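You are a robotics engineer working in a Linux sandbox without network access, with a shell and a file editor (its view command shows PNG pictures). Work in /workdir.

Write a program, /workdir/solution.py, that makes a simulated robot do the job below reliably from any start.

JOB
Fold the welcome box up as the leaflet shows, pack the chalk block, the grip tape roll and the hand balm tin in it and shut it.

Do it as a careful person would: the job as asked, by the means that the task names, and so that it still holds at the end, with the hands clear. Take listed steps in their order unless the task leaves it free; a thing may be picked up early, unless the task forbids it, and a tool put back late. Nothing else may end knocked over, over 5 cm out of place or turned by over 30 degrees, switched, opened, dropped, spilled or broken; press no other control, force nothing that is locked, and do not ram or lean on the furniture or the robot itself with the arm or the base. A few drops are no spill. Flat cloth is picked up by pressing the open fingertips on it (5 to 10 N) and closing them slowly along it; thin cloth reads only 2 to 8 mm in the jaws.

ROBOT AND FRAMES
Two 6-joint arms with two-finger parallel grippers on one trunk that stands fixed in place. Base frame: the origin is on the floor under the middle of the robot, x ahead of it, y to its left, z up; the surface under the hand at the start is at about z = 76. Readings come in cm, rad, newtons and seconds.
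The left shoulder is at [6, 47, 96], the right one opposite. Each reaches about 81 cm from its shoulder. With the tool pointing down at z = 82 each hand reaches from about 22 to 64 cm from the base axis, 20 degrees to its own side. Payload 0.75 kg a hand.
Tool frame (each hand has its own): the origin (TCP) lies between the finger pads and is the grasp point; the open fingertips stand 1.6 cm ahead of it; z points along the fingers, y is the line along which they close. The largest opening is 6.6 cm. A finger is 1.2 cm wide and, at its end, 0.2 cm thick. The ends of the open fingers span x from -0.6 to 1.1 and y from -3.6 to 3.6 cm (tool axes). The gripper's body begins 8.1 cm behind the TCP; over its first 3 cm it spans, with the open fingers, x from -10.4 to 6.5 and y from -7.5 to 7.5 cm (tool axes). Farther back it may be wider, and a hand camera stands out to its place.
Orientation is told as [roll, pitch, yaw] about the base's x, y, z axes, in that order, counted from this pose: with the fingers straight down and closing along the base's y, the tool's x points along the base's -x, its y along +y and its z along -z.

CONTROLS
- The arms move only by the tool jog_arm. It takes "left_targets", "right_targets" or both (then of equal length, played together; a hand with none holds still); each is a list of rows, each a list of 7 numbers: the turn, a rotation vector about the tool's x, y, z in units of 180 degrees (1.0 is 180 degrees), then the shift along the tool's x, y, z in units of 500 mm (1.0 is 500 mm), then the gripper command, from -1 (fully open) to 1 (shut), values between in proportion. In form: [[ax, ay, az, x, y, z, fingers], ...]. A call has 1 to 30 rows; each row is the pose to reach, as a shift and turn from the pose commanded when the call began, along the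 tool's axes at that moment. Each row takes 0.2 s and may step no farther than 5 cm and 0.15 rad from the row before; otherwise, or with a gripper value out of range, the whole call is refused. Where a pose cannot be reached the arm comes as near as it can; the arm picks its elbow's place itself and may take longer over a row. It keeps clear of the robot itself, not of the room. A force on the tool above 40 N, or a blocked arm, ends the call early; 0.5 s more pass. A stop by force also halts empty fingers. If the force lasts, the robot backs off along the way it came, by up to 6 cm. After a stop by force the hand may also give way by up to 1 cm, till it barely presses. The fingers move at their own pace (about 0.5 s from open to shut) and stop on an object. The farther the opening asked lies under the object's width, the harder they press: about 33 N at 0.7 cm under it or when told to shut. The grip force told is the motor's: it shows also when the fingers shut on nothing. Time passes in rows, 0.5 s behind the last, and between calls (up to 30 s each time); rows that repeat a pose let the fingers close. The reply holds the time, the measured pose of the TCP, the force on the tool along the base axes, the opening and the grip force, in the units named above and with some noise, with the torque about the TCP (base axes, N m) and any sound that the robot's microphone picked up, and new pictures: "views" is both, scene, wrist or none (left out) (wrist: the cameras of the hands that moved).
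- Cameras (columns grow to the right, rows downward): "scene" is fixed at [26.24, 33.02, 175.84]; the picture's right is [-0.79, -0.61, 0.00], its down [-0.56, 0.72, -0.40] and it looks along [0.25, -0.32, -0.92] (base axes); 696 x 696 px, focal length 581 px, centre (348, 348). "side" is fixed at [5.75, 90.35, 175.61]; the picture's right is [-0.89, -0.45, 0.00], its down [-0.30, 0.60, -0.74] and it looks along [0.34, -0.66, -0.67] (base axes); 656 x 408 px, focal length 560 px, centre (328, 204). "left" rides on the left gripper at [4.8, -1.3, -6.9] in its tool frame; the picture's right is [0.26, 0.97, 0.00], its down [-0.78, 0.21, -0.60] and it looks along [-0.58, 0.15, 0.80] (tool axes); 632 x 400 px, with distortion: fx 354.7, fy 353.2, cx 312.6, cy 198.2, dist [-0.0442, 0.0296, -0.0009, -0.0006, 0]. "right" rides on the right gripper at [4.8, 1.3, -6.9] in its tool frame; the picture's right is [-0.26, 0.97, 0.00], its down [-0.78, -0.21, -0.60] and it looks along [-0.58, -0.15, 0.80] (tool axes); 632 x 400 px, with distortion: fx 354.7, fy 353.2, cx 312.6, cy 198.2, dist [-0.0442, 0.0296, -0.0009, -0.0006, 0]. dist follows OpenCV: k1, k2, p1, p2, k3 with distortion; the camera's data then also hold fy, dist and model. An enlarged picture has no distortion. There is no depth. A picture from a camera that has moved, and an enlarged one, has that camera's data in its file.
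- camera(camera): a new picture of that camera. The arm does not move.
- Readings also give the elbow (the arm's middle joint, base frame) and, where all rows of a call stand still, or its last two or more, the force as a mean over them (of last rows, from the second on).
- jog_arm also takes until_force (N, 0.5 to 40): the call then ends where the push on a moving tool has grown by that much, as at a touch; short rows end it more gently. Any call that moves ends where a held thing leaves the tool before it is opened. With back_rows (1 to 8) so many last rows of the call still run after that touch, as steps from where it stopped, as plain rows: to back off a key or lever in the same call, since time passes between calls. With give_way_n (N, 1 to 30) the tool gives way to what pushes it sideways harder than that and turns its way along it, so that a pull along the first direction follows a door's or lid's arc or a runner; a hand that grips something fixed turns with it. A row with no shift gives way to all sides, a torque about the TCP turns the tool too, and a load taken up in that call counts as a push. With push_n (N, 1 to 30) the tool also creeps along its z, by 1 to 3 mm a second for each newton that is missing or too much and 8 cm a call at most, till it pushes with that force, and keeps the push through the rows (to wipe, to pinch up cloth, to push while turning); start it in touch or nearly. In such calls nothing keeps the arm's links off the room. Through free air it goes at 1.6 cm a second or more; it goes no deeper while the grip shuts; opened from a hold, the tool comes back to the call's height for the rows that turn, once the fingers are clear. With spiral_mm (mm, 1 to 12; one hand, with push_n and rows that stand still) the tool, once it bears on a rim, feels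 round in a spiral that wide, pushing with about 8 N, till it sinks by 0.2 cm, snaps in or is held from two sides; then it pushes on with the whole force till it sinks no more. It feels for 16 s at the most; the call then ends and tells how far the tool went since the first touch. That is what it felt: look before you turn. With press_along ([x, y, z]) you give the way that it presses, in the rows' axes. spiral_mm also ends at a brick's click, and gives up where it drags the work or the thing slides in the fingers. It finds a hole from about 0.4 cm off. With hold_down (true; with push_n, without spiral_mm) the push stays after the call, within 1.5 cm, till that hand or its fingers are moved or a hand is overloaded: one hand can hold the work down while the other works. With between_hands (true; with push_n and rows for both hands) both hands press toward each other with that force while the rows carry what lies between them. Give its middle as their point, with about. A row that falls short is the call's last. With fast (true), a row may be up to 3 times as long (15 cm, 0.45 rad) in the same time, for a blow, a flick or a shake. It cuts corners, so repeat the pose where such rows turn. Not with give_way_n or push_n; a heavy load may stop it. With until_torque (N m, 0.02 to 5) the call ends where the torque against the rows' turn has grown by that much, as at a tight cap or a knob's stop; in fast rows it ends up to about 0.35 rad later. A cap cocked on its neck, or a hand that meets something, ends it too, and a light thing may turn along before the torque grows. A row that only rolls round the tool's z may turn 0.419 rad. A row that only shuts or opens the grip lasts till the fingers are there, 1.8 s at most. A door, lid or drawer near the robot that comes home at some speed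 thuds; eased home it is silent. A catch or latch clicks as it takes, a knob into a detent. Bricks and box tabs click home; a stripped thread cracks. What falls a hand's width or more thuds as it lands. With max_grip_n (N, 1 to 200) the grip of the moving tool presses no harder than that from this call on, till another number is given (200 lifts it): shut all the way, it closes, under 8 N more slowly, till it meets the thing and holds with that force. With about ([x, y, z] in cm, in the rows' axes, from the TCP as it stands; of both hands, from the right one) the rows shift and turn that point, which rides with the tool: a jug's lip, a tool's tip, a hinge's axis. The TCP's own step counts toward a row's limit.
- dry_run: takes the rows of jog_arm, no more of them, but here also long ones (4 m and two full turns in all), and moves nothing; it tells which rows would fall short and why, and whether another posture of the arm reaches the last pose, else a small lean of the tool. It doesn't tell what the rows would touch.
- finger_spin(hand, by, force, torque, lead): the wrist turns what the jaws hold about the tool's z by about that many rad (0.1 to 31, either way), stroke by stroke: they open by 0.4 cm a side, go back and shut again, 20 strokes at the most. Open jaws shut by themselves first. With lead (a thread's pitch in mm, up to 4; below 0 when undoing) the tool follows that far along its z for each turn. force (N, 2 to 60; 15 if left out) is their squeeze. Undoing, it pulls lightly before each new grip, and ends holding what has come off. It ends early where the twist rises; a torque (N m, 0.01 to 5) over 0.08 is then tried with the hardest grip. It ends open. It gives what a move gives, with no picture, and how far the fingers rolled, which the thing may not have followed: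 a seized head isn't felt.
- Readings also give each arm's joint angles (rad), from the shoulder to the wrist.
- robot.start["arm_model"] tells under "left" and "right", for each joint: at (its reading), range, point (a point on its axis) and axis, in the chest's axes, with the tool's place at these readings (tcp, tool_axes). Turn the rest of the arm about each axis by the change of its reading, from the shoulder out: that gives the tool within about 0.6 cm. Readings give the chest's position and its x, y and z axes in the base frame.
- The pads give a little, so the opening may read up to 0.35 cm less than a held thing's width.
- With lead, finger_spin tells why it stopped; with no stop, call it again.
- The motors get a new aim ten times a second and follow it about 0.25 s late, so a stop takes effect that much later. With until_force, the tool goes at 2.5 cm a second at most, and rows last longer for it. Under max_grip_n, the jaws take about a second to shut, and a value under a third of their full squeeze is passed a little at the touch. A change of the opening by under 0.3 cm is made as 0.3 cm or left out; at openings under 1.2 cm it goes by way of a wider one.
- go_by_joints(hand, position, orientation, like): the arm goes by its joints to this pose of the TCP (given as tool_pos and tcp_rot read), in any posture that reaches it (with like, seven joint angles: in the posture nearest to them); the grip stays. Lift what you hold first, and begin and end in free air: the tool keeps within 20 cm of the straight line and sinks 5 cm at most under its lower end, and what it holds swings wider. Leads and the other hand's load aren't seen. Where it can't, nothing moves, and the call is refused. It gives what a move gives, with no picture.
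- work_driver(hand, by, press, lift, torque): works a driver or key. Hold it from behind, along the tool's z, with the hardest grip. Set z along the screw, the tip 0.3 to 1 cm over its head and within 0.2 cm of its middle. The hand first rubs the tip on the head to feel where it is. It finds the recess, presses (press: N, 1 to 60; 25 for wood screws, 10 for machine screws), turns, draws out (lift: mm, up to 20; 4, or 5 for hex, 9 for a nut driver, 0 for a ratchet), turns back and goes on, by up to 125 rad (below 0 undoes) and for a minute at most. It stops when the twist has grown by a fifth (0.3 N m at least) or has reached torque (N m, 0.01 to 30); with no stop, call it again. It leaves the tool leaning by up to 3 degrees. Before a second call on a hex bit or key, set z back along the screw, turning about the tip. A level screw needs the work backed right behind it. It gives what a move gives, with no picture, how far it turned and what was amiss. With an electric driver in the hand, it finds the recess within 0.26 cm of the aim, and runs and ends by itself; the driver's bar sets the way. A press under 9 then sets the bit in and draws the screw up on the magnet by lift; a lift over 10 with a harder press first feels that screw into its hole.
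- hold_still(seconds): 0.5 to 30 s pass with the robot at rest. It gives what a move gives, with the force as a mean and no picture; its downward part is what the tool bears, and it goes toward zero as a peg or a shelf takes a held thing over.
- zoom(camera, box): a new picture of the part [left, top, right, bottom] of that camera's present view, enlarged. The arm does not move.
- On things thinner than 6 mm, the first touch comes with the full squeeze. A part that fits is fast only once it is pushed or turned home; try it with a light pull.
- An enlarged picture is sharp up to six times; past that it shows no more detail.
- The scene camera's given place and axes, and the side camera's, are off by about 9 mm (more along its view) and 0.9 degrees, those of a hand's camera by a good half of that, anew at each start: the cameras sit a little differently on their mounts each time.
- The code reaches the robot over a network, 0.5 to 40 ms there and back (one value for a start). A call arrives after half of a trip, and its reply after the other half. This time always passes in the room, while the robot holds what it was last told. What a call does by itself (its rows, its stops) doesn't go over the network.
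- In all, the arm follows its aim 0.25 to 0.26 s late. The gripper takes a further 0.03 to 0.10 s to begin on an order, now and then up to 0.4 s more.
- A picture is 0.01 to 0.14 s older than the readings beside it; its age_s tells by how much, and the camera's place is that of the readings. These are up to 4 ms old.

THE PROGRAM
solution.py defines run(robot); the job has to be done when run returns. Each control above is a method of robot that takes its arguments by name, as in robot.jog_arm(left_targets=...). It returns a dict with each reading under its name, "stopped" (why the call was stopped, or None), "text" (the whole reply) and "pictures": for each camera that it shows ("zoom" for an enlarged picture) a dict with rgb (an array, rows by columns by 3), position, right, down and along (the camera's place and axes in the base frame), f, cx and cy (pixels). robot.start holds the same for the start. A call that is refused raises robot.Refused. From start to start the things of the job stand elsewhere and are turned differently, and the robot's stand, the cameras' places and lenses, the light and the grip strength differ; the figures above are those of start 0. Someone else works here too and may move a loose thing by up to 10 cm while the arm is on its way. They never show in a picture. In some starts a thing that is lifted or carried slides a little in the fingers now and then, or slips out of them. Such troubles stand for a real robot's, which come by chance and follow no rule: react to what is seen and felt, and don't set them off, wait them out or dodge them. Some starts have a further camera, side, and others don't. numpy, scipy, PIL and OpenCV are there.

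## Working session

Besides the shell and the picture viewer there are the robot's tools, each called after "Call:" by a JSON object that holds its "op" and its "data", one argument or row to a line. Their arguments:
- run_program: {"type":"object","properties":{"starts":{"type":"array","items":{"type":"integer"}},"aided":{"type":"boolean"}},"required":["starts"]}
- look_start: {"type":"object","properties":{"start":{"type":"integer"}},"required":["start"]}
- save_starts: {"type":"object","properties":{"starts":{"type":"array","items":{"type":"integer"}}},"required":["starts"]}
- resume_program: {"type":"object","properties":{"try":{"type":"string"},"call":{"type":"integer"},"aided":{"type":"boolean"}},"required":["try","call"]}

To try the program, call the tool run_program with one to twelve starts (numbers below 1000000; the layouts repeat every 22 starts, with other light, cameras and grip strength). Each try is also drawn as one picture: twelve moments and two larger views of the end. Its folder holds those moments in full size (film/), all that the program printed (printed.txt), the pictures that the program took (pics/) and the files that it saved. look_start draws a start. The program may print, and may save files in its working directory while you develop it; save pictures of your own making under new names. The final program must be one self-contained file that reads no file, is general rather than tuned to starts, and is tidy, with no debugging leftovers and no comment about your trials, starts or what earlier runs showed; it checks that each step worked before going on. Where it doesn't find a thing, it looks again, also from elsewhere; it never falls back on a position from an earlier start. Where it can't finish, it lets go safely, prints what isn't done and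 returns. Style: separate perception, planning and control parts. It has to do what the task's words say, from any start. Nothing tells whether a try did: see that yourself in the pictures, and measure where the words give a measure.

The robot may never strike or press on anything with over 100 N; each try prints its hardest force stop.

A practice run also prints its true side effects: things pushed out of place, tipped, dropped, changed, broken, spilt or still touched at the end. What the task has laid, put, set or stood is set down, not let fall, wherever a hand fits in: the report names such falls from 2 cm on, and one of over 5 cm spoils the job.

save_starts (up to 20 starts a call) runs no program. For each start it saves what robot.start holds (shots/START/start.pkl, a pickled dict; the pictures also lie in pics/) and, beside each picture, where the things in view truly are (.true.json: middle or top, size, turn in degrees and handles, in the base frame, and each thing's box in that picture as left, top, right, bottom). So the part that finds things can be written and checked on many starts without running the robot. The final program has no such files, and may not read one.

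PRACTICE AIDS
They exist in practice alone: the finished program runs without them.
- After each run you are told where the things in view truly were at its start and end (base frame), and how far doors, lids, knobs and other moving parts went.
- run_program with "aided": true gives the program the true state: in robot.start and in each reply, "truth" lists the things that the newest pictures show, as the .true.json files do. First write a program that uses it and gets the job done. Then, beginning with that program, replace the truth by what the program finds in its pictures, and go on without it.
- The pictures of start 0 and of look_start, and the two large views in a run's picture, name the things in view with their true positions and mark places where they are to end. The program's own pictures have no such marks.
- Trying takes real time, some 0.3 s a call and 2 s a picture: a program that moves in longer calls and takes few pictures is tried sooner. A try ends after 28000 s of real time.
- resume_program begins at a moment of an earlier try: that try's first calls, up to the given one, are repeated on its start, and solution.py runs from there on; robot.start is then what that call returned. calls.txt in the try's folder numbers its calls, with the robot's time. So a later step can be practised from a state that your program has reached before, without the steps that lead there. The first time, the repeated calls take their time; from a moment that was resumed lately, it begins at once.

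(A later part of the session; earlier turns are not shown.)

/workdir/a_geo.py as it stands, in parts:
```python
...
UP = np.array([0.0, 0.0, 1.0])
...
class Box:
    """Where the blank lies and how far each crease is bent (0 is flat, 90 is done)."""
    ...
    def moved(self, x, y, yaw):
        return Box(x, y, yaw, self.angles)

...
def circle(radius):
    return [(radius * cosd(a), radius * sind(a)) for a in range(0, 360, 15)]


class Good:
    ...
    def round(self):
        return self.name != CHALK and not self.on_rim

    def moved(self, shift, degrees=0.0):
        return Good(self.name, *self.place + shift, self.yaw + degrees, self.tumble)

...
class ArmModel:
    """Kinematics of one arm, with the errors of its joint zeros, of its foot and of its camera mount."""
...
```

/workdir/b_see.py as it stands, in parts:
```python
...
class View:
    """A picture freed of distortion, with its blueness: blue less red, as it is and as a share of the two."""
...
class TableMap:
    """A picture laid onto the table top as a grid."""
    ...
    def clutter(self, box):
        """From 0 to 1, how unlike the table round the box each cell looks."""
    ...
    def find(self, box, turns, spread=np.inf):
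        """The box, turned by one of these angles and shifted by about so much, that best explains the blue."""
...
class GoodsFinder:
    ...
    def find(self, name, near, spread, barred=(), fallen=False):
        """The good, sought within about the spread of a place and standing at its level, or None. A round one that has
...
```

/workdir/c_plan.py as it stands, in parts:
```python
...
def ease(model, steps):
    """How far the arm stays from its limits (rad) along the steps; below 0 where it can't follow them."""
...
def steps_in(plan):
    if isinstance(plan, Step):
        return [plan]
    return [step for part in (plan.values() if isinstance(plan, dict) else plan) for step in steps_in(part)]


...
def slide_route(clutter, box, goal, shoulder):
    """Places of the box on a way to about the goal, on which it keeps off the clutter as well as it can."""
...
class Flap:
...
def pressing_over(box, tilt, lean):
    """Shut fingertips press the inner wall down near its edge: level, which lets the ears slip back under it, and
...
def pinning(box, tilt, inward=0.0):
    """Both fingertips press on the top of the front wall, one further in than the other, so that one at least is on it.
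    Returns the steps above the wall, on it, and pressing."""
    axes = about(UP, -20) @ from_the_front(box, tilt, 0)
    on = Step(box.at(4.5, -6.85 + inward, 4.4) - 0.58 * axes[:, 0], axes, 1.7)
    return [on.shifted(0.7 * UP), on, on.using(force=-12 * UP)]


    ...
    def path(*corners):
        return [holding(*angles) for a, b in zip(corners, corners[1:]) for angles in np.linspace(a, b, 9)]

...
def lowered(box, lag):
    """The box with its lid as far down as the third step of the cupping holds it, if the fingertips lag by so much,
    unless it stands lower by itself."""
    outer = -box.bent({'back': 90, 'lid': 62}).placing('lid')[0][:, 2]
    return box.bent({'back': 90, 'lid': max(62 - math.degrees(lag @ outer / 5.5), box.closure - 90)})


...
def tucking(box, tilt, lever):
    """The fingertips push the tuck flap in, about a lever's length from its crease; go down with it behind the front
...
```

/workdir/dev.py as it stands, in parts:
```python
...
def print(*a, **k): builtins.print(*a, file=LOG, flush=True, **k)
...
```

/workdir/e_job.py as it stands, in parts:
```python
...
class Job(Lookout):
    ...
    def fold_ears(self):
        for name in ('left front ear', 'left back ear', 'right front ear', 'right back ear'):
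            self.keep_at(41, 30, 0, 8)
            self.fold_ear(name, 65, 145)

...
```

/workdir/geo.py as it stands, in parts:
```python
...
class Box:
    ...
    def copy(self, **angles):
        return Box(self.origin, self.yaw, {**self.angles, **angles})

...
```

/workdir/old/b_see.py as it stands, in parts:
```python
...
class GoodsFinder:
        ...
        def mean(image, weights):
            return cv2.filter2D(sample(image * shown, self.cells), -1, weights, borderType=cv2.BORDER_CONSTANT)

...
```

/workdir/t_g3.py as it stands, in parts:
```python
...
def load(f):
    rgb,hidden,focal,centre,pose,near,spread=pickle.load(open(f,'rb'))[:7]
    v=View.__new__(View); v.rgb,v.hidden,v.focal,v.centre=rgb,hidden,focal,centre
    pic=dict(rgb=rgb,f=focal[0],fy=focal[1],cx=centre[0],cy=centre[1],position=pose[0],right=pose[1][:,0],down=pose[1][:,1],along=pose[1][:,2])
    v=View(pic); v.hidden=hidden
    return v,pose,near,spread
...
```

View /workdir/runs/100_start119/film.png

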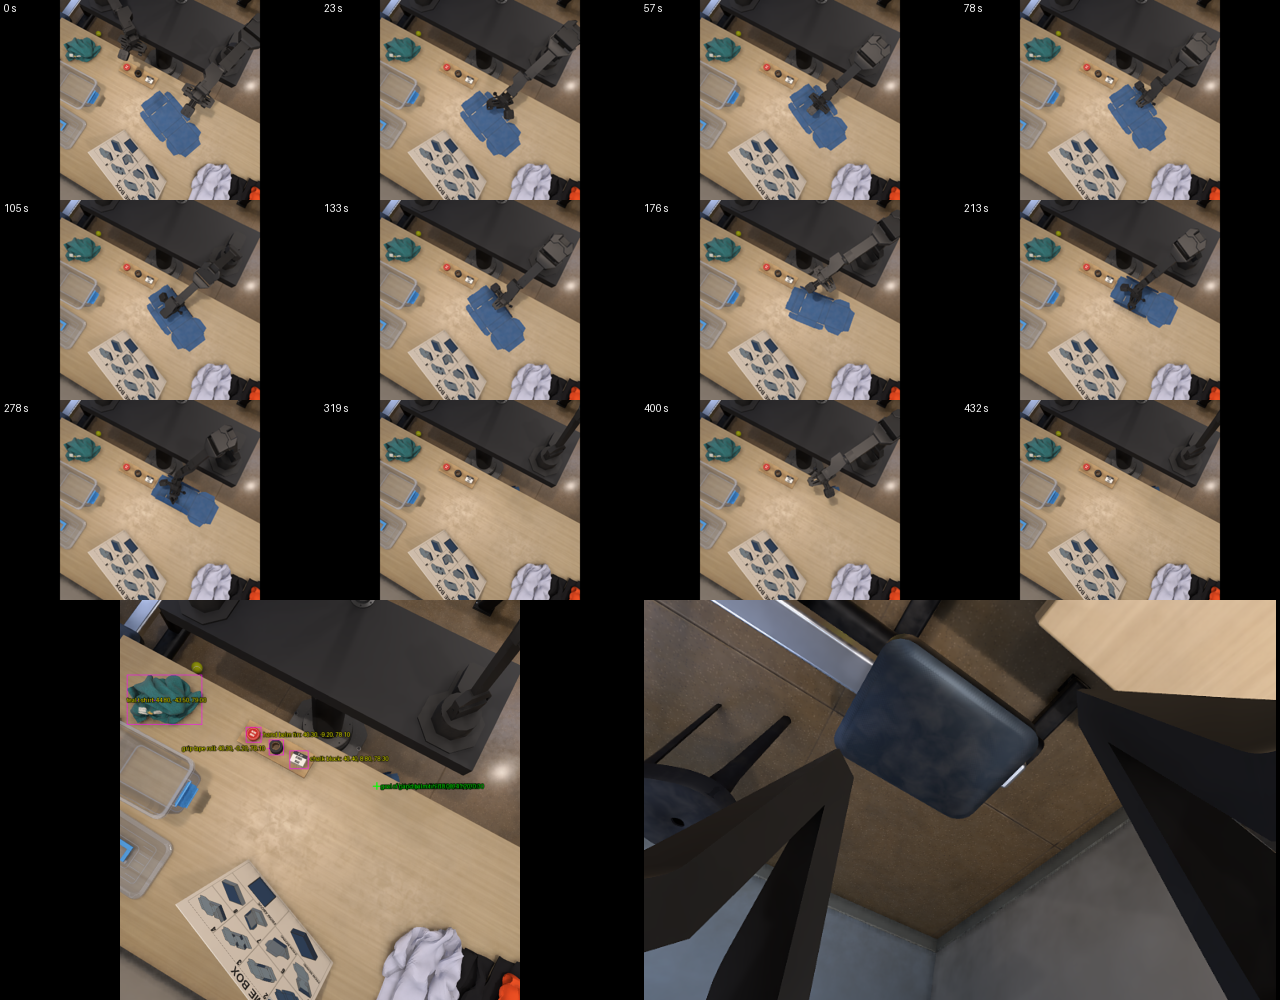

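View /workdir/v/m.png

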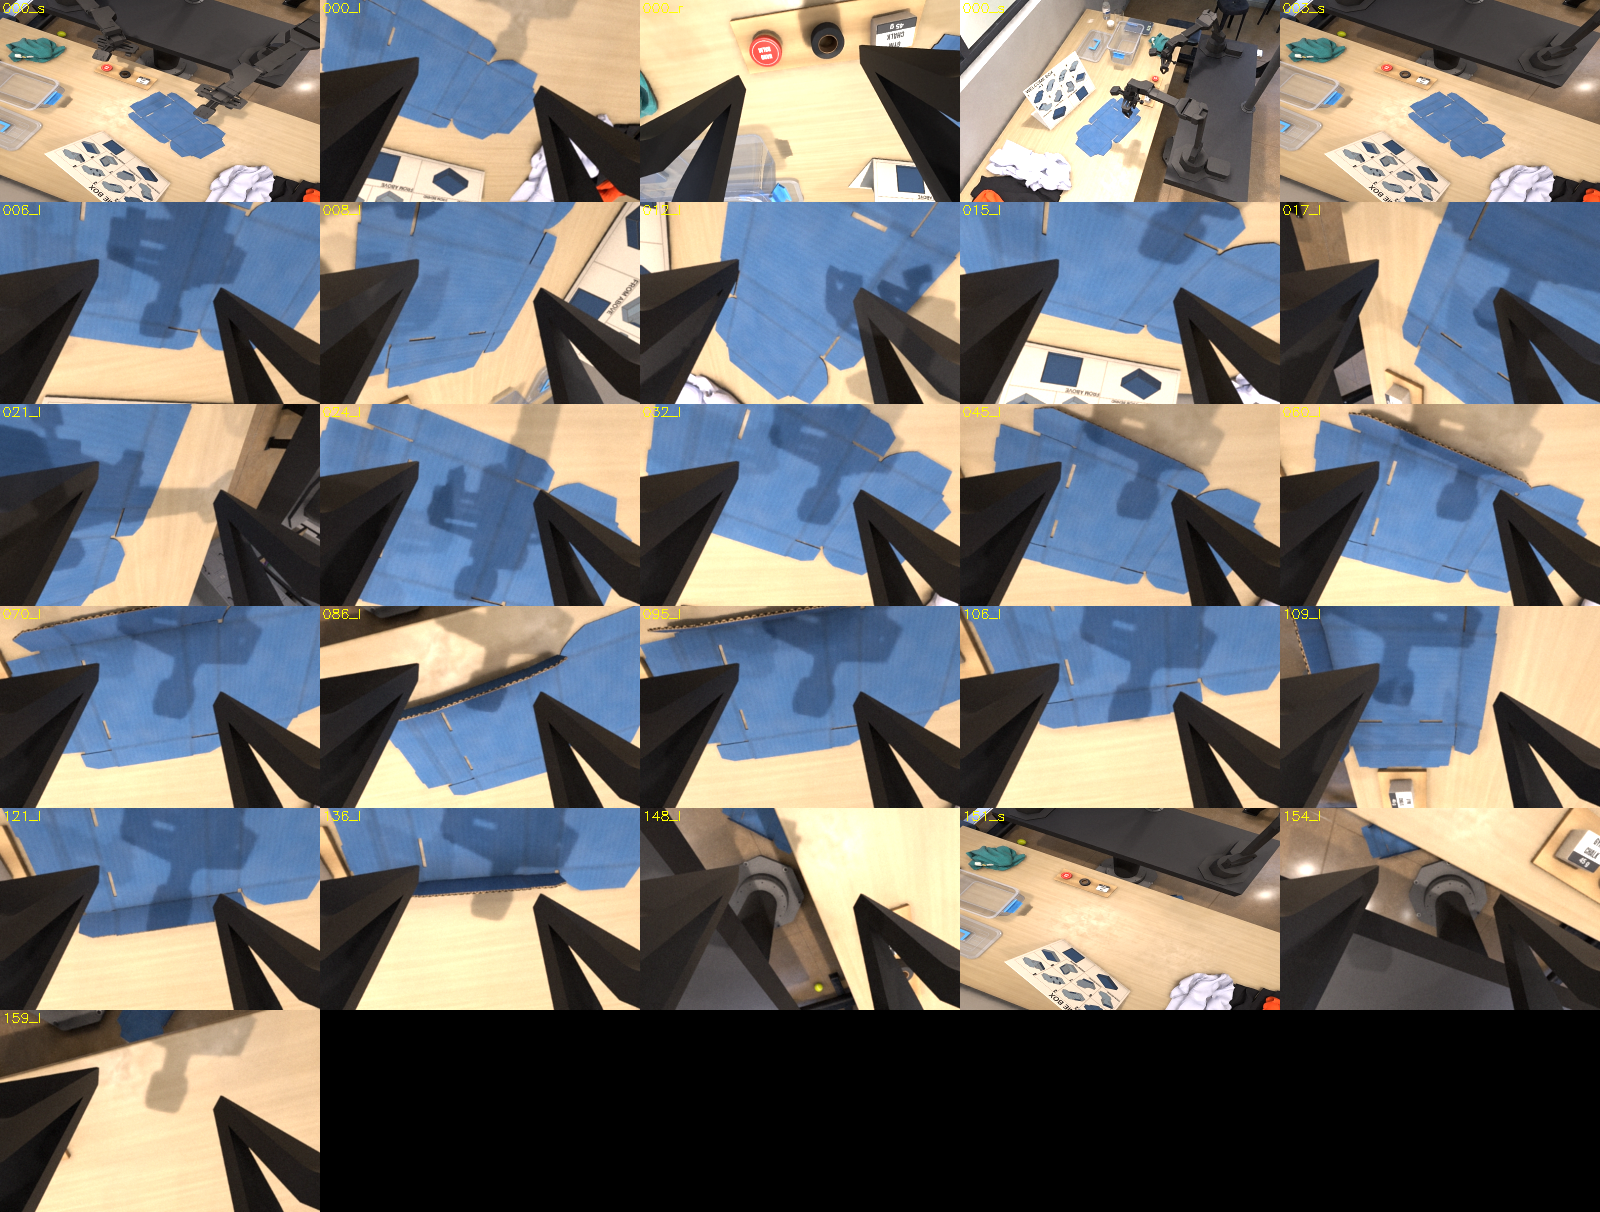

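```bash
cd /workdir && ls runs/100_start119/film; cat top.py; cat t_clear.py; cat dev.py; ls shots/9 shots/9/pics; cat shots/9/pics/*scene.true.json | head -60
```

```text
00_0s.png
01_23s.png
02_57s.png
03_78s.png
04_105s.png
05_133s.png
06_176s.png
07_213s.png
08_278s.png
09_319s.png
10_400s.png
11_432s.png
exec(open('a_geo.py').read()+open('b_see.py').read()+open('c_plan.py').read())
import pickle,sys,time
ims=[]
for st in (0,3,4,5,7,8,9,10,12,13,19,20):
    start=pickle.load(open(f'shots/{st}/start.pkl','rb')); v=View(start['pictures']['scene']); tm=TableMap(v,v.given)
    im=cv2.resize(tm.rgb[:,:,::-1].astype(np.uint8),None,fx=2,fy=2)
    px=lambda x,y:(int((y-tm.CORNER[1])*4),int((x-tm.CORNER[0])*4))
    for r in (57,66,75): cv2.circle(im,px(6,-47),r*4,(0,0,255),1)
    for r in (42,57): cv2.circle(im,px(6,47),r*4,(0,255,0),1)
    for x in range(20,80,10):
        for y in range(-30,60,10): cv2.circle(im,px(x,y),2 if (x,y)!=(40,0) else 4,(255,255,255),-1)
    im=im[:280,50:430][::-1,::-1].copy(); cv2.putText(im,str(st),(5,22),0,.8,(0,255,255),2); ims.append(im)
cv2.imwrite('v/m.jpg',np.vstack([np.hstack(ims[i:i+4]) for i in range(0,12,4)]))
import pickle,sys
src=''.join(open(f).read() for f in('a_geo.py','b_see.py','c_plan.py')); exec(src)
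np.set_printoptions(precision=2,suppress=True,linewidth=200)
st=pickle.load(open('shots/0/start.pkl','rb'))
m=ArmModel('right',st)
for p in ((41.3,20.9,-10.6),(41,20,-12),(42,21.5,-12),(40,18.5,-12)):
    box=Box(*p); print(p,[(t,round(float(ease(m,pinning(box,t))),2)) for t in range(35,60,5)])
s=pinning(box,45)[1]
for k in(-1,1): print((s.tip+0.58*s.axes[:,0]+k*0.95*s.axes[:,1]-box.origin)@box.axes)
q=m.joints(s.tip,s.axes); print(m.tip(q+m.wind_up(q,-12*UP))[0]-s.tip)

# ---------------- development harness ----------------
import pickle, base64, zlib
np.set_printoptions(precision=2, suppress=True, linewidth=200)
TRUE = {'left side': 'left side', 'right side': 'right side', 'front wall': 'front', 'wall top': 'top', 'inner wall': 'inner',
        'back wall': 'back', 'lid': 'lid', 'lid flap': 'flap', 'left lid wing': 'left wing', 'right lid wing': 'right wing'}
SHORT = {n: (''.join(w[0] for w in n.split()) if ' ' in n else n) for n in FLAPS}
import builtins
LOG = open('log.txt', 'w')
def print(*a, **k): builtins.print(*a, file=LOG, flush=True, **k)
class Spy:
    def __init__(s, robot, n=0):
        s.t = 0; s.gaps = {}; s.r, s.start, s.Refused, s.n, s.last, s.log = robot, robot.start, robot.Refused, n, robot.start, []
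    def __getattr__(s, k):
        f = getattr(s.r, k)
        def call(**kw):
            r = s.last = f(**kw); s.n += 1; s.t = r.get('t', s.t)
            if 'left_grip_width' in r: s.gaps = {a: b for a, b in r.items() if a not in ('pictures', 'truth', 'text')}
            for l in r['text'].split('\n'):
                if not l.startswith(('t:', 'left_', 'right_', 'chest', 'left joints allow', 'right joints allow', 'stops so far')) and l.strip() and k not in ('camera', 'zoom'): print('  >>', s.n, l[:220])
            return r
        return call
def true_angles(r):
    return {TRUE.get(t['name'][12:], t['name'][12:]): t['now'] for t in r.get('truth', []) if 'now' in t and t['name'].startswith('welcome')}
def fmt(a): return ' '.join('%s=%.0f' % (SHORT[k], v) for k, v in a.items() if abs(v) > 1.5)
KEEP = [True]
_observe = Tracker.observe
def observe(self, view):
    self.drawing = None; camera = view.camera
    if KEEP[0]: pickle.dump((self.state, self.cover, self.strayed, self.loose, SPY.last, {h: m.__dict__ for h, m in self.models.items()}, SPY.gaps), open('o%03d.pkl' % SPY.n, 'wb'))
    def tip(): return (self.models[camera].tip(view.joints)[0] - self.box.origin) @ self.box.axes
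    t0 = tip() if camera == 'right' else 0
    ok = _observe(self, view); moved = ' d%s' % (tip() - t0) if camera == 'right' else ''; im = view.rgb[:, :, ::-1].copy(); r = SPY.last
    if self.drawing:
        for u, s, m in zip(*self.drawing[:3]):
            if s: cv2.circle(im, (int(u[0] + .5), int(u[1] + .5)), 1, (0, 255, 0) if m else (0, 0, 255), -1)
    cv2.imwrite('k%03d.jpg' % SPY.n, im)
    tb = [t for t in r.get('truth', []) if t['name'] == 'welcome box']
    print('%d t%.0f see %s %s %s' % (SPY.n, SPY.t, camera, ('ok' if ok else 'FAIL') + moved, np.sum(list(self.support.values()), 0)), self.state[self.POSE].round(1),
          ' '.join('%s=%.0f%s' % (SHORT[k], v, '?' if self.doubt(k) > 3 else '') for k, v in self.box.angles.items() if abs(v) > 1.5),
          *(['| true', tb[0]['centre'][:2], tb[0]['yaw'], 'tilt%s' % tb[0]['tilt'] if tb[0]['tilt'] else ''] if tb else []), fmt(true_angles(r)))
    return ok
Tracker.observe = observe
_follow = Hand.follow
VERBOSE = [True]
def follow(self, steps, pace=1.0, wait=0, **o):
    ok = _follow(self, steps, pace, wait, **o); r = self.reply
    SPY.log.append((self.name, self.q, self.band, self.force, self.aim, self.model.read_joints(r), r[self.name + '_wrist_force'], r[self.name + '_moment']))
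    if VERBOSE[0] and pace < 3: print('   %d %s lag' % (SPY.n, self.name[0]), self.lag, 'F', r[self.name + '_wrist_force'], 'w', self.gap, 'gf', self.squeeze)
    return ok
Hand.follow = follow
def note(self, what, cam='left'):
    r = SPY.camera(camera=cam); cv2.imwrite('k%03d.jpg' % SPY.n, r['pictures'][cam]['rgb'][:, :, ::-1].copy())
    tb = [t for t in r.get('truth', []) if t['name'] == 'welcome box']
    print('%d note %s' % (SPY.n, what), *([tb[0]['centre'], tb[0]['yaw'], tb[0]['tilt']] if tb else []), fmt(true_angles(r)))
Job.note = note
def overview(job, what='', rad=20):
    c = SPY.start['pictures']['scene'] if 'scene' in SPY.start.get('pictures', {}) else job.scene0
    X = job.box.at(0, 2, 3); P = picture_pose(c); l = (X - P[0]) @ P[1]; u = l[:2] / l[2] * c['f'] + c['cx']; k = c['f'] * rad / norm(X - c['position'])
    r = SPY.zoom(camera='scene', box=[int(max(0, u[0] - k)), int(max(0, u[1] - k)), int(min(696, u[0] + k)), int(min(696, u[1] + k))])
    cv2.imwrite('k%03d.jpg' % SPY.n, r['pictures']['zoom']['rgb'][:, :, ::-1].copy())
    print('%d over %s' % (SPY.n, what), fmt(true_angles(r)))
def save(job, tag):
    keep = [(o, o.robot) for o in (job, job.left, job.right)]
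    for o, _ in keep: o.robot = None
    reps = job.left.reply, job.right.reply
    for h in (job.left, job.right): h.reply = {k: v for k, v in h.reply.items() if k not in ('pictures', 'truth')}
    job.tracker.drawing = None
    def plain(o): return {k: ({n: (*g.place, g.yaw) for n, g in v.items()} if k == 'goods' else v) for k, v in o.__dict__.items() if k not in ('model', 'models', 'left', 'right', 'tracker', 'robot') and not callable(v)}
    pickle.dump([plain(o) for o in (job, job.left, job.right, job.left.model, job.right.model, job.tracker)], open('s%03d.pkl' % SPY.n, 'wb'))
    for o, r in keep: o.robot = r
    job.left.reply, job.right.reply = reps
    if tag: print('== SAVED', SPY.n, tag)
def begin(robot):
    global SPY
    SPY = Spy(robot, globals().get('RESUME_AT', 0))
    if 'RESUME' not in globals():
        job = Job(SPY); job.scene0 = {k: v for k, v in robot.start['pictures']['scene'].items() if k != 'rgb'}; return job
    objs = [c.__new__(c) for c in (Job, Hand, Hand, ArmModel, ArmModel, Tracker)]
    for o, d in zip(objs, pickle.loads(zlib.decompress(base64.b64decode(RESUME)))): o.__dict__.update(d)
    job, l, r, lm, rm, tr = objs
    job.left, job.right, job.tracker, l.model, r.model, tr.models = l, r, tr, lm, rm, {'left': lm, 'right': rm}
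    job.robot = l.robot = r.robot = SPY
    for h in (l, r): h.__dict__.setdefault('jarred', False); h.__dict__.setdefault('parked', False); h.__dict__.setdefault('clicks', 0)
    job.goods = {n: Good(n, *v) for n, v in job.__dict__.get('goods', {}).items()}
    tr.__dict__.setdefault('locked', ()); job.__dict__.setdefault('fallen', set())
    t = truth_box(job); off = {k: round(v - job.box.angles[k]) for k, v in t.angles.items() if abs(v - job.box.angles[k]) > 6 and k not in ('top', 'inner')}
    print('resume off', t.origin - job.box.origin, round(t.yaw - job.box.yaw), off)
    if not globals().get('LAX') and (off or norm(t.origin - job.box.origin) > 1.8): raise SystemExit('diverged')
    return job
_run = run
def whole(job):
    global Job
    cls = Job; Job = lambda robot: job
    try: _run(job.robot)
    finally: Job = cls
def run(robot):
    job = begin(robot)
    try: trial(job)
    except Exception:
        import traceback; print(traceback.format_exc()[-900:])
    finally: pickle.dump(SPY.log, open('log.pkl', 'wb'))
def probe(job, jaws, n, tag=''):
    hand = job.left; a, m = hand.actual, hand.meant
    r = SPY.camera(camera='left'); cv2.imwrite('k%03d.jpg' % SPY.n, r['pictures']['left']['rgb'][:, :, ::-1].copy())
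    t = [t for t in r['truth'] if t['name'] == 'welcome box']; c = np.array(t[0]['centre']) if t else np.zeros(3)
    if not hasattr(jaws, 'c0'): jaws.c0 = c
    y = a.axes[:, 1] * np.sign(a.axes[:, 1] @ jaws.out); A = a.tip - y * hand.gap / 2 - jaws.pivot; B = a.tip + y * hand.gap / 2 - jaws.pivot
    print('  %d %s A %.2f %.2f B %.2f %.2f tl %.1f w %.2f/%.2f gf %.1f Fz %.0f box %.1f' % (SPY.n, tag, A @ jaws.out, A[2] + .15, B @ jaws.out, B[2] + .15,
          np.degrees(turn_vector(a.axes @ m.axes.T) @ jaws.axis), hand.gap, hand.opening, hand.squeeze, hand.reply['left_wrist_force'][2], (c - jaws.c0) @ jaws.out), fmt({k: v for k, v in true_angles(r).items() if k in n}))

def truth_box(job):
    """the true box in the estimate's frame (dev only)"""
    ang, tb = {}, None
    for cam in ('scene', 'left'):
        r = SPY.camera(camera=cam); ang.update(true_angles(r))
        tb = next((t for t in r.get('truth', []) if t['name'] == 'welcome box'), tb)
    return Box(tb['centre'][0] + 0.8, tb['centre'][1], tb['yaw'], {**job.box.angles, **ang})
def resync(job):
    for h in (job.left, job.right):
        h.reply = SPY.start; h.opening = OPEN; h.place_by_joints(*h.model.read_pose(SPY.start))
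    job.tracker.expect(truth_box(job), 0.5, stirred=1.0); job.inspect(job.box.at(0, -3))
_inspect = Job.inspect
def inspect(self, *a, **k):
    _inspect(self, *a, **k); save(self, None)
Job.inspect = inspect
def multi(job, what, cams=('side', 'scene', 'left'), names=('back', 'lid', 'flap', 'left wing', 'right wing', 'top')):
    ang, tb = {}, None
    for cam in cams:
        r = SPY.camera(camera=cam); ang.update(true_angles(r))
        tb = next((t for t in r.get('truth', []) if t['name'] == 'welcome box'), tb)
        if cam == cams[0]: n = SPY.n; cv2.imwrite('k%03d.jpg' % n, r['pictures'][cam]['rgb'][:, :, ::-1].copy())
    print('%d note %s' % (n, what), *([tb['centre'], tb['yaw'], tb['tilt']] if tb else []), ' '.join('%s=%.0f' % (SHORT[k], ang[k]) for k in names if k in ang))
Job.multi = multi

_attempt = Job.attempt
def attempt(self, stage):
    print('== STAGE', stage.__name__, SPY.n, 't%.0f' % SPY.t); save(self, None) if self.left.aim else 0
    return _attempt(self, stage)
Job.attempt = attempt
_sight = Job.sight
def sight(self, view, name, near, spread, *more):
    g = _sight(self, view, name, near, spread, *more); im = view.rgb[:, :, ::-1].copy()
    t = [t for t in SPY.last.get('truth', []) if t['name'] == name]
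    if g: cv2.polylines(im, [np.round(cv2.convexHull(view.project(self.tracker.pose_of(view), g.corners).astype('f4')) * 16).astype('i4')], True, (0, 255, 0), 1, cv2.LINE_AA, 4)
    cv2.imwrite('g%03d%s.jpg' % (SPY.n, name[0]), im); pickle.dump((view.rgb, view.hidden, view.focal, view.centre, self.tracker.pose_of(view), near, spread), open('g%03d%s.pkl' % (SPY.n, name[0]), 'wb'))
    print(SPY.n, 'sight', view.camera, name[:5], *((g.place, '%.0f' % g.yaw + ' T%d' % g.tumble * bool(g.tumble), 'box', ((g.place - self.box.origin) @ self.box.axes)[:2]) if g else ('NONE',)), *(('| true', t[0]['centre'], t[0]['yaw'], t[0]['tilt'] or '') if t else ()))
    return g
Job.sight = sight
shots/9:
pics
start.pkl

shots/9/pics:
000_left.json
000_left.png
000_left.true.json
000_right.json
000_right.png
000_right.true.json
000_scene.json
000_scene.png
000_scene.true.json
000_side.json
000_side.png
000_side.true.json
{"time_s": 0.0, "things": [{"name": "welcome box", "centre": [56.7, 30.2, 76.1], "size": [17.3, 14.3, 0.3], "yaw": -22.0, "tilt": 0, "foot_top_z": [76.0, 76.3], "box": [245, 321, 352, 432]}, {"name": "chalk block", "centre": [40.5, 9.0, 78.3], "size": [5.0, 4.0, 2.8], "yaw": -87.0, "tilt": 0, "foot_top_z": [76.9, 79.7], "box": [411, 317, 442, 350]}, {"name": "welcome box inside", "top": [56.8, 30.3, 76.3], "size": [14.6, 10.6], "yaw": -22.0}, {"name": "grip tape roll", "centre": [40.4, 0.0, 78.1], "size": [4.5, 4.6, 2.5], "yaw": -91.0, "tilt": 0, "foot_top_z": [76.9, 79.4], "box": [438, 286, 463, 311]}, {"name": "hand balm tin", "centre": [40.3, -9.0, 78.1], "size": [4.7, 4.7, 2.4], "yaw": -91.0, "tilt": 0, "foot_top_z": [76.9, 79.3], "box": [463, 252, 488, 277]}, {"name": "goods board", "centre": [40.4, 0.0, 76.4], "size": [27.0, 9.0, 0.9], "yaw": -91.0, "tilt": 0, "foot_top_z":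 [76.0, 76.9], "box": [394, 239, 501, 366]}, {"name": "welcome box left front ear", "centre": [43.1, 25.4, 76.1], "handles": [[43.2, 23.1, 76.1]], "moves": "turns", "axis": [-0.93, 0.37, 0.0], "pivot": [44.1, 27.9, 76.1], "now": -0.0, "shut_open": [90.0, 0.0], "box": [352, 391, 379, 410]}, {"name": "welcome box left side", "centre": [46.7, 34.2, 76.1], "moves": "turns", "axis": [0.37, 0.93, 0.0], "pivot": [48.7, 33.4, 76.1], "now": 0.0, "shut_open": [90.0, 0.0], "box": [292, 393, 363, 450]}, {"name": "welcome box left back ear", "centre": [50.2, 42.8, 76.1], "handles": [[51.6, 44.2, 76.1]], "moves": "turns", "axis": [0.93, -0.37, 0.0], "pivot": [49.2, 40.6, 76.1], "now": 0.0, "shut_open": [90.0, 0.0], "box": [271, 433, 303, 459]}, {"name": "welcome box front wall", "centre": [53.2, 21.5, 76.1], "moves": "turns", "axis": [-0.93, 0.37, 0.0], "pivot": [54.0, 23.6, 76.1], "now": -0.0, "shut_open": [90.0, 0.0], "box": [306, 309, 356, 392]}, {"name": "welcome box wall top", "centre": [52.3, 19.2, 76.1], "moves": "turns", "axis": [-0.93, 0.37, 0.0], "pivot": [52.4, 19.6, 76.1], "now": 0.0, "shut_open": [90.0, 0.0], "box": [325, 310, 355, 354]}, {"name": "welcome box inner wall", "centre": [51.4, 17.0, 76.1], "handles": [[50.9, 15.8, 76.1]], "moves": "turns", "axis": [-0.93, 0.37, 0.0], "pivot": [52.1, 18.9, 76.1], "now": 0.0, "shut_open": [90.0, 0.0], "box": [327, 300, 389, 368]}, {"name": "welcome box back wall", "centre": [60.2, 38.8, 76.1], "moves": "turns", "axis": [0.93, -0.37, 0.0], "pivot": [59.4, 36.8, 76.1], "now": -0.0, "shut_open": [90.0, 0.0], "box": [226, 359, 290, 444]}, {"name": "table box left latch", "centre": [68.7, -12.7, 87.9], "handles": [[68.7, -12.8, 87.1]], "moves": "turns", "axis": [-1.0, -0.02, 0.0], "pivot": [68.7, -13.4, 89.8], "now": 148.0, "shut_open":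 [0.0, 150.0], "box": [354, 132, 395, 168]}, {"name": "welcome box left lid wing", "centre": [54.5, 50.9, 76.1], "handles": [[53.8, 52.2, 76.1]], "moves": "turns", "axis": [0.37, 0.93, 0.0], "pivot": [55.9, 50.1, 76.1], "now": 0.0, "shut_open": [90.0, 0.0], "box": [213, 445, 269, 491]}, {"name": "welcome box right front ear", "centre": [63.1, 17.3, 76.1], "handles": [[62.0, 15.5, 76.1]], "moves": "turns", "axis": [-0.93, 0.37, 0.0], "pivot": [64.2, 19.8, 76.1], "now": -0.0, "shut_open": [90.0, 0.0], "box": [294, 296, 327, 321]}]}
```

```bash
cd /workdir && cat > t_edge.py <<'EOF'
exec(open('a_geo.py').read()+open('b_see.py').read()+open('c_plan.py').read())
import pickle,sys,time,json
ims=[]
for st in range(22):
    start=pickle.load(open(f'shots/{st}/start.pkl','rb')); v=View(start['pictures']['scene']); tm=TableMap(v,v.given)
    im=cv2.resize(tm.rgb[:,:,::-1].astype(np.uint8),None,fx=1.5,fy=1.5)
    px=lambda x,y:(int((y-tm.CORNER[1])*3),int((x-tm.CORNER[0])*3))
    for x in range(20,80,10):
        for y in range(-20,70,10): cv2.circle(im,px(x,y),1 if (x,y)!=(40,30) else 3,(255,255,255),-1)
    im=im[:200,60:375][::-1,::-1].copy(); cv2.putText(im,str(st),(5,22),0,.8,(0,255,255),2); ims.append(im)
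while len(ims)%5: ims.append(np.zeros_like(ims[0]))
cv2.imwrite('v/m.png',np.vstack([np.hstack(ims[i:i+5]) for i in range(0,len(ims),5)]))
EOF
python3 t_edge.py
```

```text
(no output)
```

View /workdir/v/m.png

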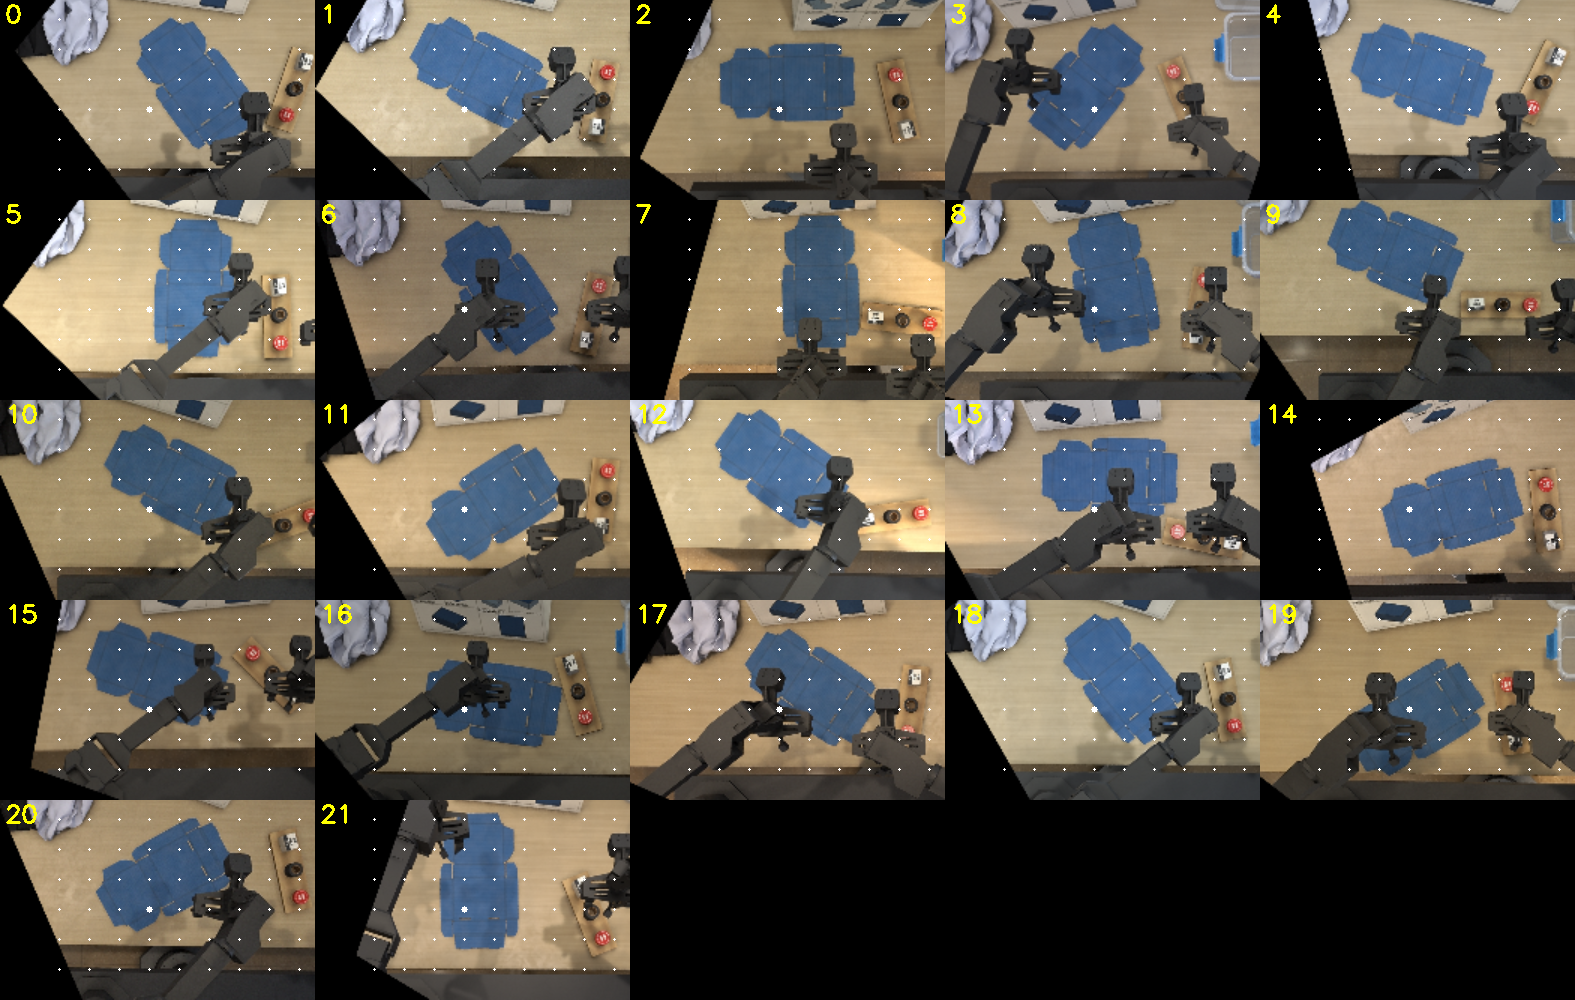

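```bash
cd /workdir && ls -d runs/*_start* | wc -l; ls runs/*/pics/003_scene.png | wc -l; cat runs/100_start119/pics/003_scene.json; cat > t_edge2.py <<'EOF'
exec(open('a_geo.py').read()+open('b_see.py').read()+open('c_plan.py').read())
import pickle,sys,time,json,glob,re
np.set_printoptions(precision=2,suppress=True,linewidth=220)
seen={}
for p in sorted(glob.glob('runs/*/pics/003_scene.png')):
    st=int(re.search(r'start(\d+)',p).group(1)); seen[st]=p
def load(p):
    d=json.load(open(p[:-4]+'.json')); d['rgb']=cv2.imread(p)[:,:,::-1].copy(); return d
if __name__=='__main__':
  for st in sorted(seen,key=lambda s:(s%22,s)):
    v=View(load(seen[st])); tm=TableMap(v,v.given)
    light=np.log(tm.rgb.mean(2)+8)[:58,110:190]
    rise=np.median(light[4:]-light[:-4],axis=1); xs=10+0.5*(np.arange(len(rise))+2)
    pk=[(float(xs[i]),round(float(rise[i]),2)) for i in range(1,len(rise)-1) if abs(rise[i])>0.06 and abs(rise[i])>=np.abs(rise[max(i-3,0):i+4]).max()]
    print(st%22,st,pk[::-1][:4])
EOF
python3 t_edge2.py
```

```text
198
13
{"position": [64.79, 28.45, 181.43], "right": [-0.4738, 0.8806, 0.0], "down": [0.8714, 0.4688, -0.1446], "along": [-0.1273, -0.0685, -0.9895], "f": 541.3, "cx": 348.0, "cy": 348.0, "age_s": 0.024}0 0 [(21.0, 0.95)]
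2 2 [(36.0, -0.41), (28.0, 0.06), (25.0, 0.06), (19.5, 0.29)]
3 3 [(20.0, 0.58), (17.0, 0.5)]
9 119 [(33.0, 0.58), (29.0, 0.16), (23.5, -0.06), (20.5, 0.98)]
15 15 [(27.5, 0.85)]
18 40 [(21.5, 1.07)]
19 107 [(22.0, 0.64)]
21 43 [(17.5, 0.54), (15.0, 0.59)]
```

```bash
cd /workdir && cat > t_edge2.py <<'EOF'
exec(open('a_geo.py').read()+open('b_see.py').read()+open('c_plan.py').read())
import pickle,sys,time,json,glob,re,os
np.set_printoptions(precision=2,suppress=True,linewidth=220)
seen={}
for d in sorted(glob.glob('runs/*_start*')):
    n=int(d.split('/')[1][:3])
    if n<69: continue
    ps=sorted(p for p in glob.glob(d+'/pics/00[1-9]_scene.png'))
    if ps and os.path.exists(d+'/calls.txt') and 'go_by_joints' in open(d+'/calls.txt').readline(): seen[int(re.search(r'start(\d+)',d).group(1))]=ps[0]
def load(p):
    d=json.load(open(p[:-4]+'.json')); d['rgb']=cv2.imread(p)[:,:,::-1].copy(); return d
if __name__=='__main__':
  for st in sorted(seen,key=lambda s:(s%22,s)):
    v=View(load(seen[st])); tm=TableMap(v,v.given)
    light=np.log(tm.rgb.mean(2)+8)[:58,110:190]
    rise=np.median(light[4:]-light[:-4],axis=1); xs=10+0.5*(np.arange(len(rise))+2)
    pk=[(float(xs[i]),round(float(rise[i]),2)) for i in range(1,len(rise)-1) if abs(rise[i])>0.06 and abs(rise[i])>=np.abs(rise[max(i-3,0):i+4]).max()]
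    print(st%22,st,pk[::-1][:4])
EOF
python3 t_edge2.py; ls runs/100_start118/pics | head -20; head -5 runs/100_start118/calls.txt
```

```text
0 22 [(23.0, 0.89), (18.5, -0.25)]
0 66 [(22.0, 0.76)]
0 88 [(21.5, 1.06)]
0 110 [(22.0, 0.63)]
1 1 [(25.0, 1.01), (16.5, -0.3)]
1 45 [(26.0, 1.05), (21.0, -0.26), (18.0, 0.43)]
1 67 [(25.5, 0.84), (21.0, -0.19), (18.0, 0.61)]
1 89 [(23.5, 0.97), (19.5, -0.32), (16.5, 0.61)]
1 111 [(25.0, 0.59), (17.5, 0.39), (15.5, -0.24)]
2 2 [(36.0, -0.42), (28.0, 0.06), (25.0, 0.06), (19.5, 0.28)]
2 46 [(35.5, -0.42), (27.5, 0.06), (18.5, 0.62), (16.0, 0.59)]
2 68 [(37.0, -0.45), (20.5, 0.73)]
2 90 [(37.0, -0.44), (20.5, 0.87)]
2 112 [(21.5, 0.73)]
3 3 [(20.0, 0.58), (17.0, 0.5)]
3 47 [(20.5, 0.77)]
3 69 [(21.0, 1.18)]
3 91 [(19.5, 0.75), (15.5, -0.15)]
3 113 [(19.5, 0.63), (15.0, -0.13)]
4 4 [(25.0, 0.89), (21.0, 0.1), (17.5, 0.45)]
4 48 [(26.5, 0.81), (19.5, -0.09)]
4 70 [(25.5, 0.76), (17.5, 0.51)]
4 92 [(24.0, 0.79), (15.5, -0.08)]
4 114 [(24.0, -0.09), (17.5, 1.55)]
5 5 [(19.5, 0.85)]
5 27 [(22.5, 0.62)]
5 49 [(19.5, 0.85)]
5 71 [(22.0, 1.19)]
5 93 [(22.0, 0.91), (17.5, -0.16)]
5 115 [(21.0, 0.91)]
6 6 [(21.5, 0.59), (17.5, 0.14)]
6 50 [(21.5, 0.84)]
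6 72 [(20.0, 0.87), (15.5, -0.19)]
6 94 [(21.0, 0.87)]
6 116 [(21.0, 1.08)]
7 7 [(23.0, 0.08), (19.5, 1.32)]
7 29 [(20.5, 0.87)]
7 73 [(20.0, 1.16)]
7 95 [(21.0, 0.77), (17.0, -0.15)]
7 117 [(20.0, 0.73), (16.5, 0.07)]
8 30 [(20.0, 0.87)]
8 74 [(19.5, 0.75), (15.0, -0.28)]
8 96 [(20.0, 1.07)]
8 118 [(24.0, 1.01)]
9 9 [(32.0, 1.07), (27.0, -0.23), (19.5, 0.57)]
9 53 [(28.5, 0.63), (23.0, 0.14), (14.5, 0.85)]
9 75 [(31.5, 0.96), (18.5, 0.24), (16.5, -0.27)]
9 97 [(27.5, 1.06), (22.5, -0.35), (16.5, 0.72)]
9 119 [(33.0, 0.58), (29.0, 0.16), (23.5, -0.06), (20.5, 0.98)]
10 10 [(21.0, 0.8), (17.0, -0.08)]
10 32 [(19.0, 0.83), (14.5, -0.24)]
10 76 [(27.0, 0.07), (24.0, 0.08), (18.5, 0.08), (14.0, 1.18)]
10 98 [(22.5, 0.91)]
10 120 [(20.0, 0.7)]
11 11 [(21.0, 0.91)]
11 33 [(22.0, 0.98)]
11 55 [(21.0, 0.55), (17.5, 0.07)]
11 77 [(21.5, 0.73)]
11 99 [(20.5, 1.02)]
11 121 [(26.0, 0.08), (21.5, 0.46)]
12 34 [(26.5, 1.14), (18.0, 0.62)]
12 78 [(24.0, 0.99), (16.5, 0.67), (13.5, -0.41)]
12 100 [(27.0, 0.94), (20.0, -0.17)]
13 13 [(21.5, 0.86)]
13 57 [(20.0, 0.59)]
13 79 [(21.5, 0.76), (17.0, 0.53)]
13 101 [(21.0, 1.01)]
14 14 [(19.0, 0.35), (14.5, 1.07), (11.5, -0.54)]
14 58 [(19.5, 0.48), (17.0, 0.61)]
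14 80 [(27.0, -0.06), (19.0, 1.03)]
14 102 [(21.5, 0.67), (17.0, -0.15)]
15 37 [(24.0, 1.03), (16.0, -0.26)]
15 81 [(26.5, 0.78), (19.0, 0.24)]
15 103 [(23.0, 0.58), (18.5, -0.12), (15.5, 0.63)]
16 38 [(22.0, 0.84)]
16 82 [(21.0, 0.83)]
16 104 [(29.0, 0.06), (20.0, 0.37), (16.5, 0.83), (13.5, -0.41)]
17 39 [(20.0, 0.92)]
17 83 [(19.5, 0.67)]
17 105 [(25.0, 0.15), (19.5, 0.5)]
18 40 [(21.5, 1.07)]
18 84 [(29.0, 0.07), (23.5, 0.57), (21.0, 0.5)]
18 106 [(22.0, 0.35), (19.5, 0.71)]
19 19 [(24.5, 0.07), (19.0, 0.27), (15.5, 0.46)]
19 63 [(19.5, 0.83)]
19 85 [(21.0, 0.47)]
19 107 [(22.0, 0.64)]
20 20 [(28.5, 1.13), (21.0, 0.61)]
20 64 [(25.5, 0.53), (17.0, 0.9), (15.0, -0.57)]
20 86 [(25.0, 0.44), (17.5, 0.97)]
20 108 [(27.0, 1.1), (23.5, -0.31), (19.0, 0.57)]
21 43 [(17.5, 0.54), (15.0, 0.59)]
21 87 [(21.0, 0.55), (18.0, 0.45)]
21 109 [(21.0, 0.94)]
000_left.json
000_left.png
000_right.json
000_right.png
000_scene.json
000_scene.png
000_side.json
000_side.png
004_scene.json
004_scene.png
007_left.json
007_left.png
010_left.json
010_left.png
014_left.json
014_left.png
017_left.json
017_left.png
019_left.json
019_left.png
1 2.6 s go_by_joints
2 5.2 s go_by_joints
3 5.2 s camera
4 11.7 s jog_arm
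5 11.7 s camera
```

```bash
cd /workdir && cat > t_edge3.py <<'EOF'
exec(open('t_edge2.py').read().split("if __name__")[0])
st=pickle.load(open('shots/0/start.pkl','rb'))
R,L=ArmModel('right',st),ArmModel('left',st)
A={'left side':90,'right side':90,'left front ear':90,'right front ear':90,'left back ear':85,'right back ear':85,'front':45,'top':80}
for x in (40,41,42,43,44):
    box=Box(x,22,5,A)
    print('roll',x,max((round(float(ease(R,pressing_over(box,t,l))),2),t,l) for t in range(10,50,5) for l in (25,32)), [round(float(ease(R,pressing_over(box,t,25))),2) for t in range(10,50,5)])
B={**A,'front':89.5,'top':88,'inner':92,'back':46,'lid':25,'flap':47,'left wing':88,'right wing':88}
for x in (41,42,43,44):
    box=Box(x,20,-12,B)
    print('pin',x,[round(float(ease(R,pinning(box,t))),2) for t in range(35,60,5)],'tuck',[round(float(ease(R,steps_in(tucking(lowered(box,0*UP),t,2.0)))),2) for t in (40,45,50,55)])
for s in (119,9,75,20):
    v=View(load(seen[s])); tm=TableMap(v,v.given); b=tm.find(Box(45,20,0),np.arange(-180,180,4.0)); cl=tm.clutter(b)
    out=[]
    for ang,frm,goal in (({'left side':70},(*b.origin[:2],b.yaw),(42,30,0)),({'left side':82,'right side':82},(38,30,0),(44.5,30,0)),({**A,'front':0,'top':0},(41,30,0),(45,34,0)),(A,(41,34,0),(40,22,5)),({**B,'back':0,'lid':0},(45,26,-8),(41,20,-12))):
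        box=Box(*frm,ang); r=slide_route(cl,box,box.moved(*goal),L.shoulder)[-1]; out.append((*r.origin[:2].round(1).tolist(),round(r.yaw)))
    print(s,out)
EOF
python3 t_edge3.py
```

```text
roll 40 (0.21, 40, 25) [-1.0, -1.0, -1.0, -0.01, 0.1, 0.17, 0.21, 0.16]
roll 41 (0.19, 45, 32) [-1.0, -1.0, -1.0, -0.11, 0.08, 0.15, 0.19, 0.17]
roll 42 (0.19, 45, 32) [-1.0, -1.0, -1.0, -0.05, 0.04, 0.12, 0.17, 0.18]
roll 43 (0.18, 45, 32) [-1.0, -1.0, -1.0, -1.0, 0.0, 0.1, 0.15, 0.18]
roll 44 (0.17, 45, 32) [-1.0, -1.0, -1.0, -1.0, -0.0, 0.07, 0.13, 0.16]
pin 41 [0.13, 0.2, 0.25, 0.12, -0.02] tuck [0.13, 0.19, 0.22, 0.23]
pin 42 [0.09, 0.18, 0.23, 0.14, -0.0] tuck [0.09, 0.16, 0.2, 0.21]
pin 43 [0.04, 0.14, 0.2, 0.17, 0.01] tuck [0.04, 0.13, 0.17, 0.19]
pin 44 [-0.12, 0.11, 0.17, 0.19, 0.04] tuck [-0.1, 0.09, 0.14, 0.17]
119 [(42.5, 30.0, 0), (44.5, 30.0, 0), (45.0, 34.0, 0), (41.0, 22.5, 5), (41.5, 20.5, -12)]
9 [(42.5, 30.0, 0), (44.5, 30.0, 0), (45.0, 34.0, 0), (40.5, 22.5, 5), (41.0, 20.0, -12)]
75 [(42.5, 30.0, 0), (44.5, 30.0, 0), (45.0, 34.0, 0), (40.5, 22.5, 5), (41.0, 20.5, -12)]
20 [(42.0, 30.0, 0), (44.5, 30.0, 0), (45.0, 34.0, 0), (40.5, 22.0, 5), (41.0, 20.0, -12)]
```

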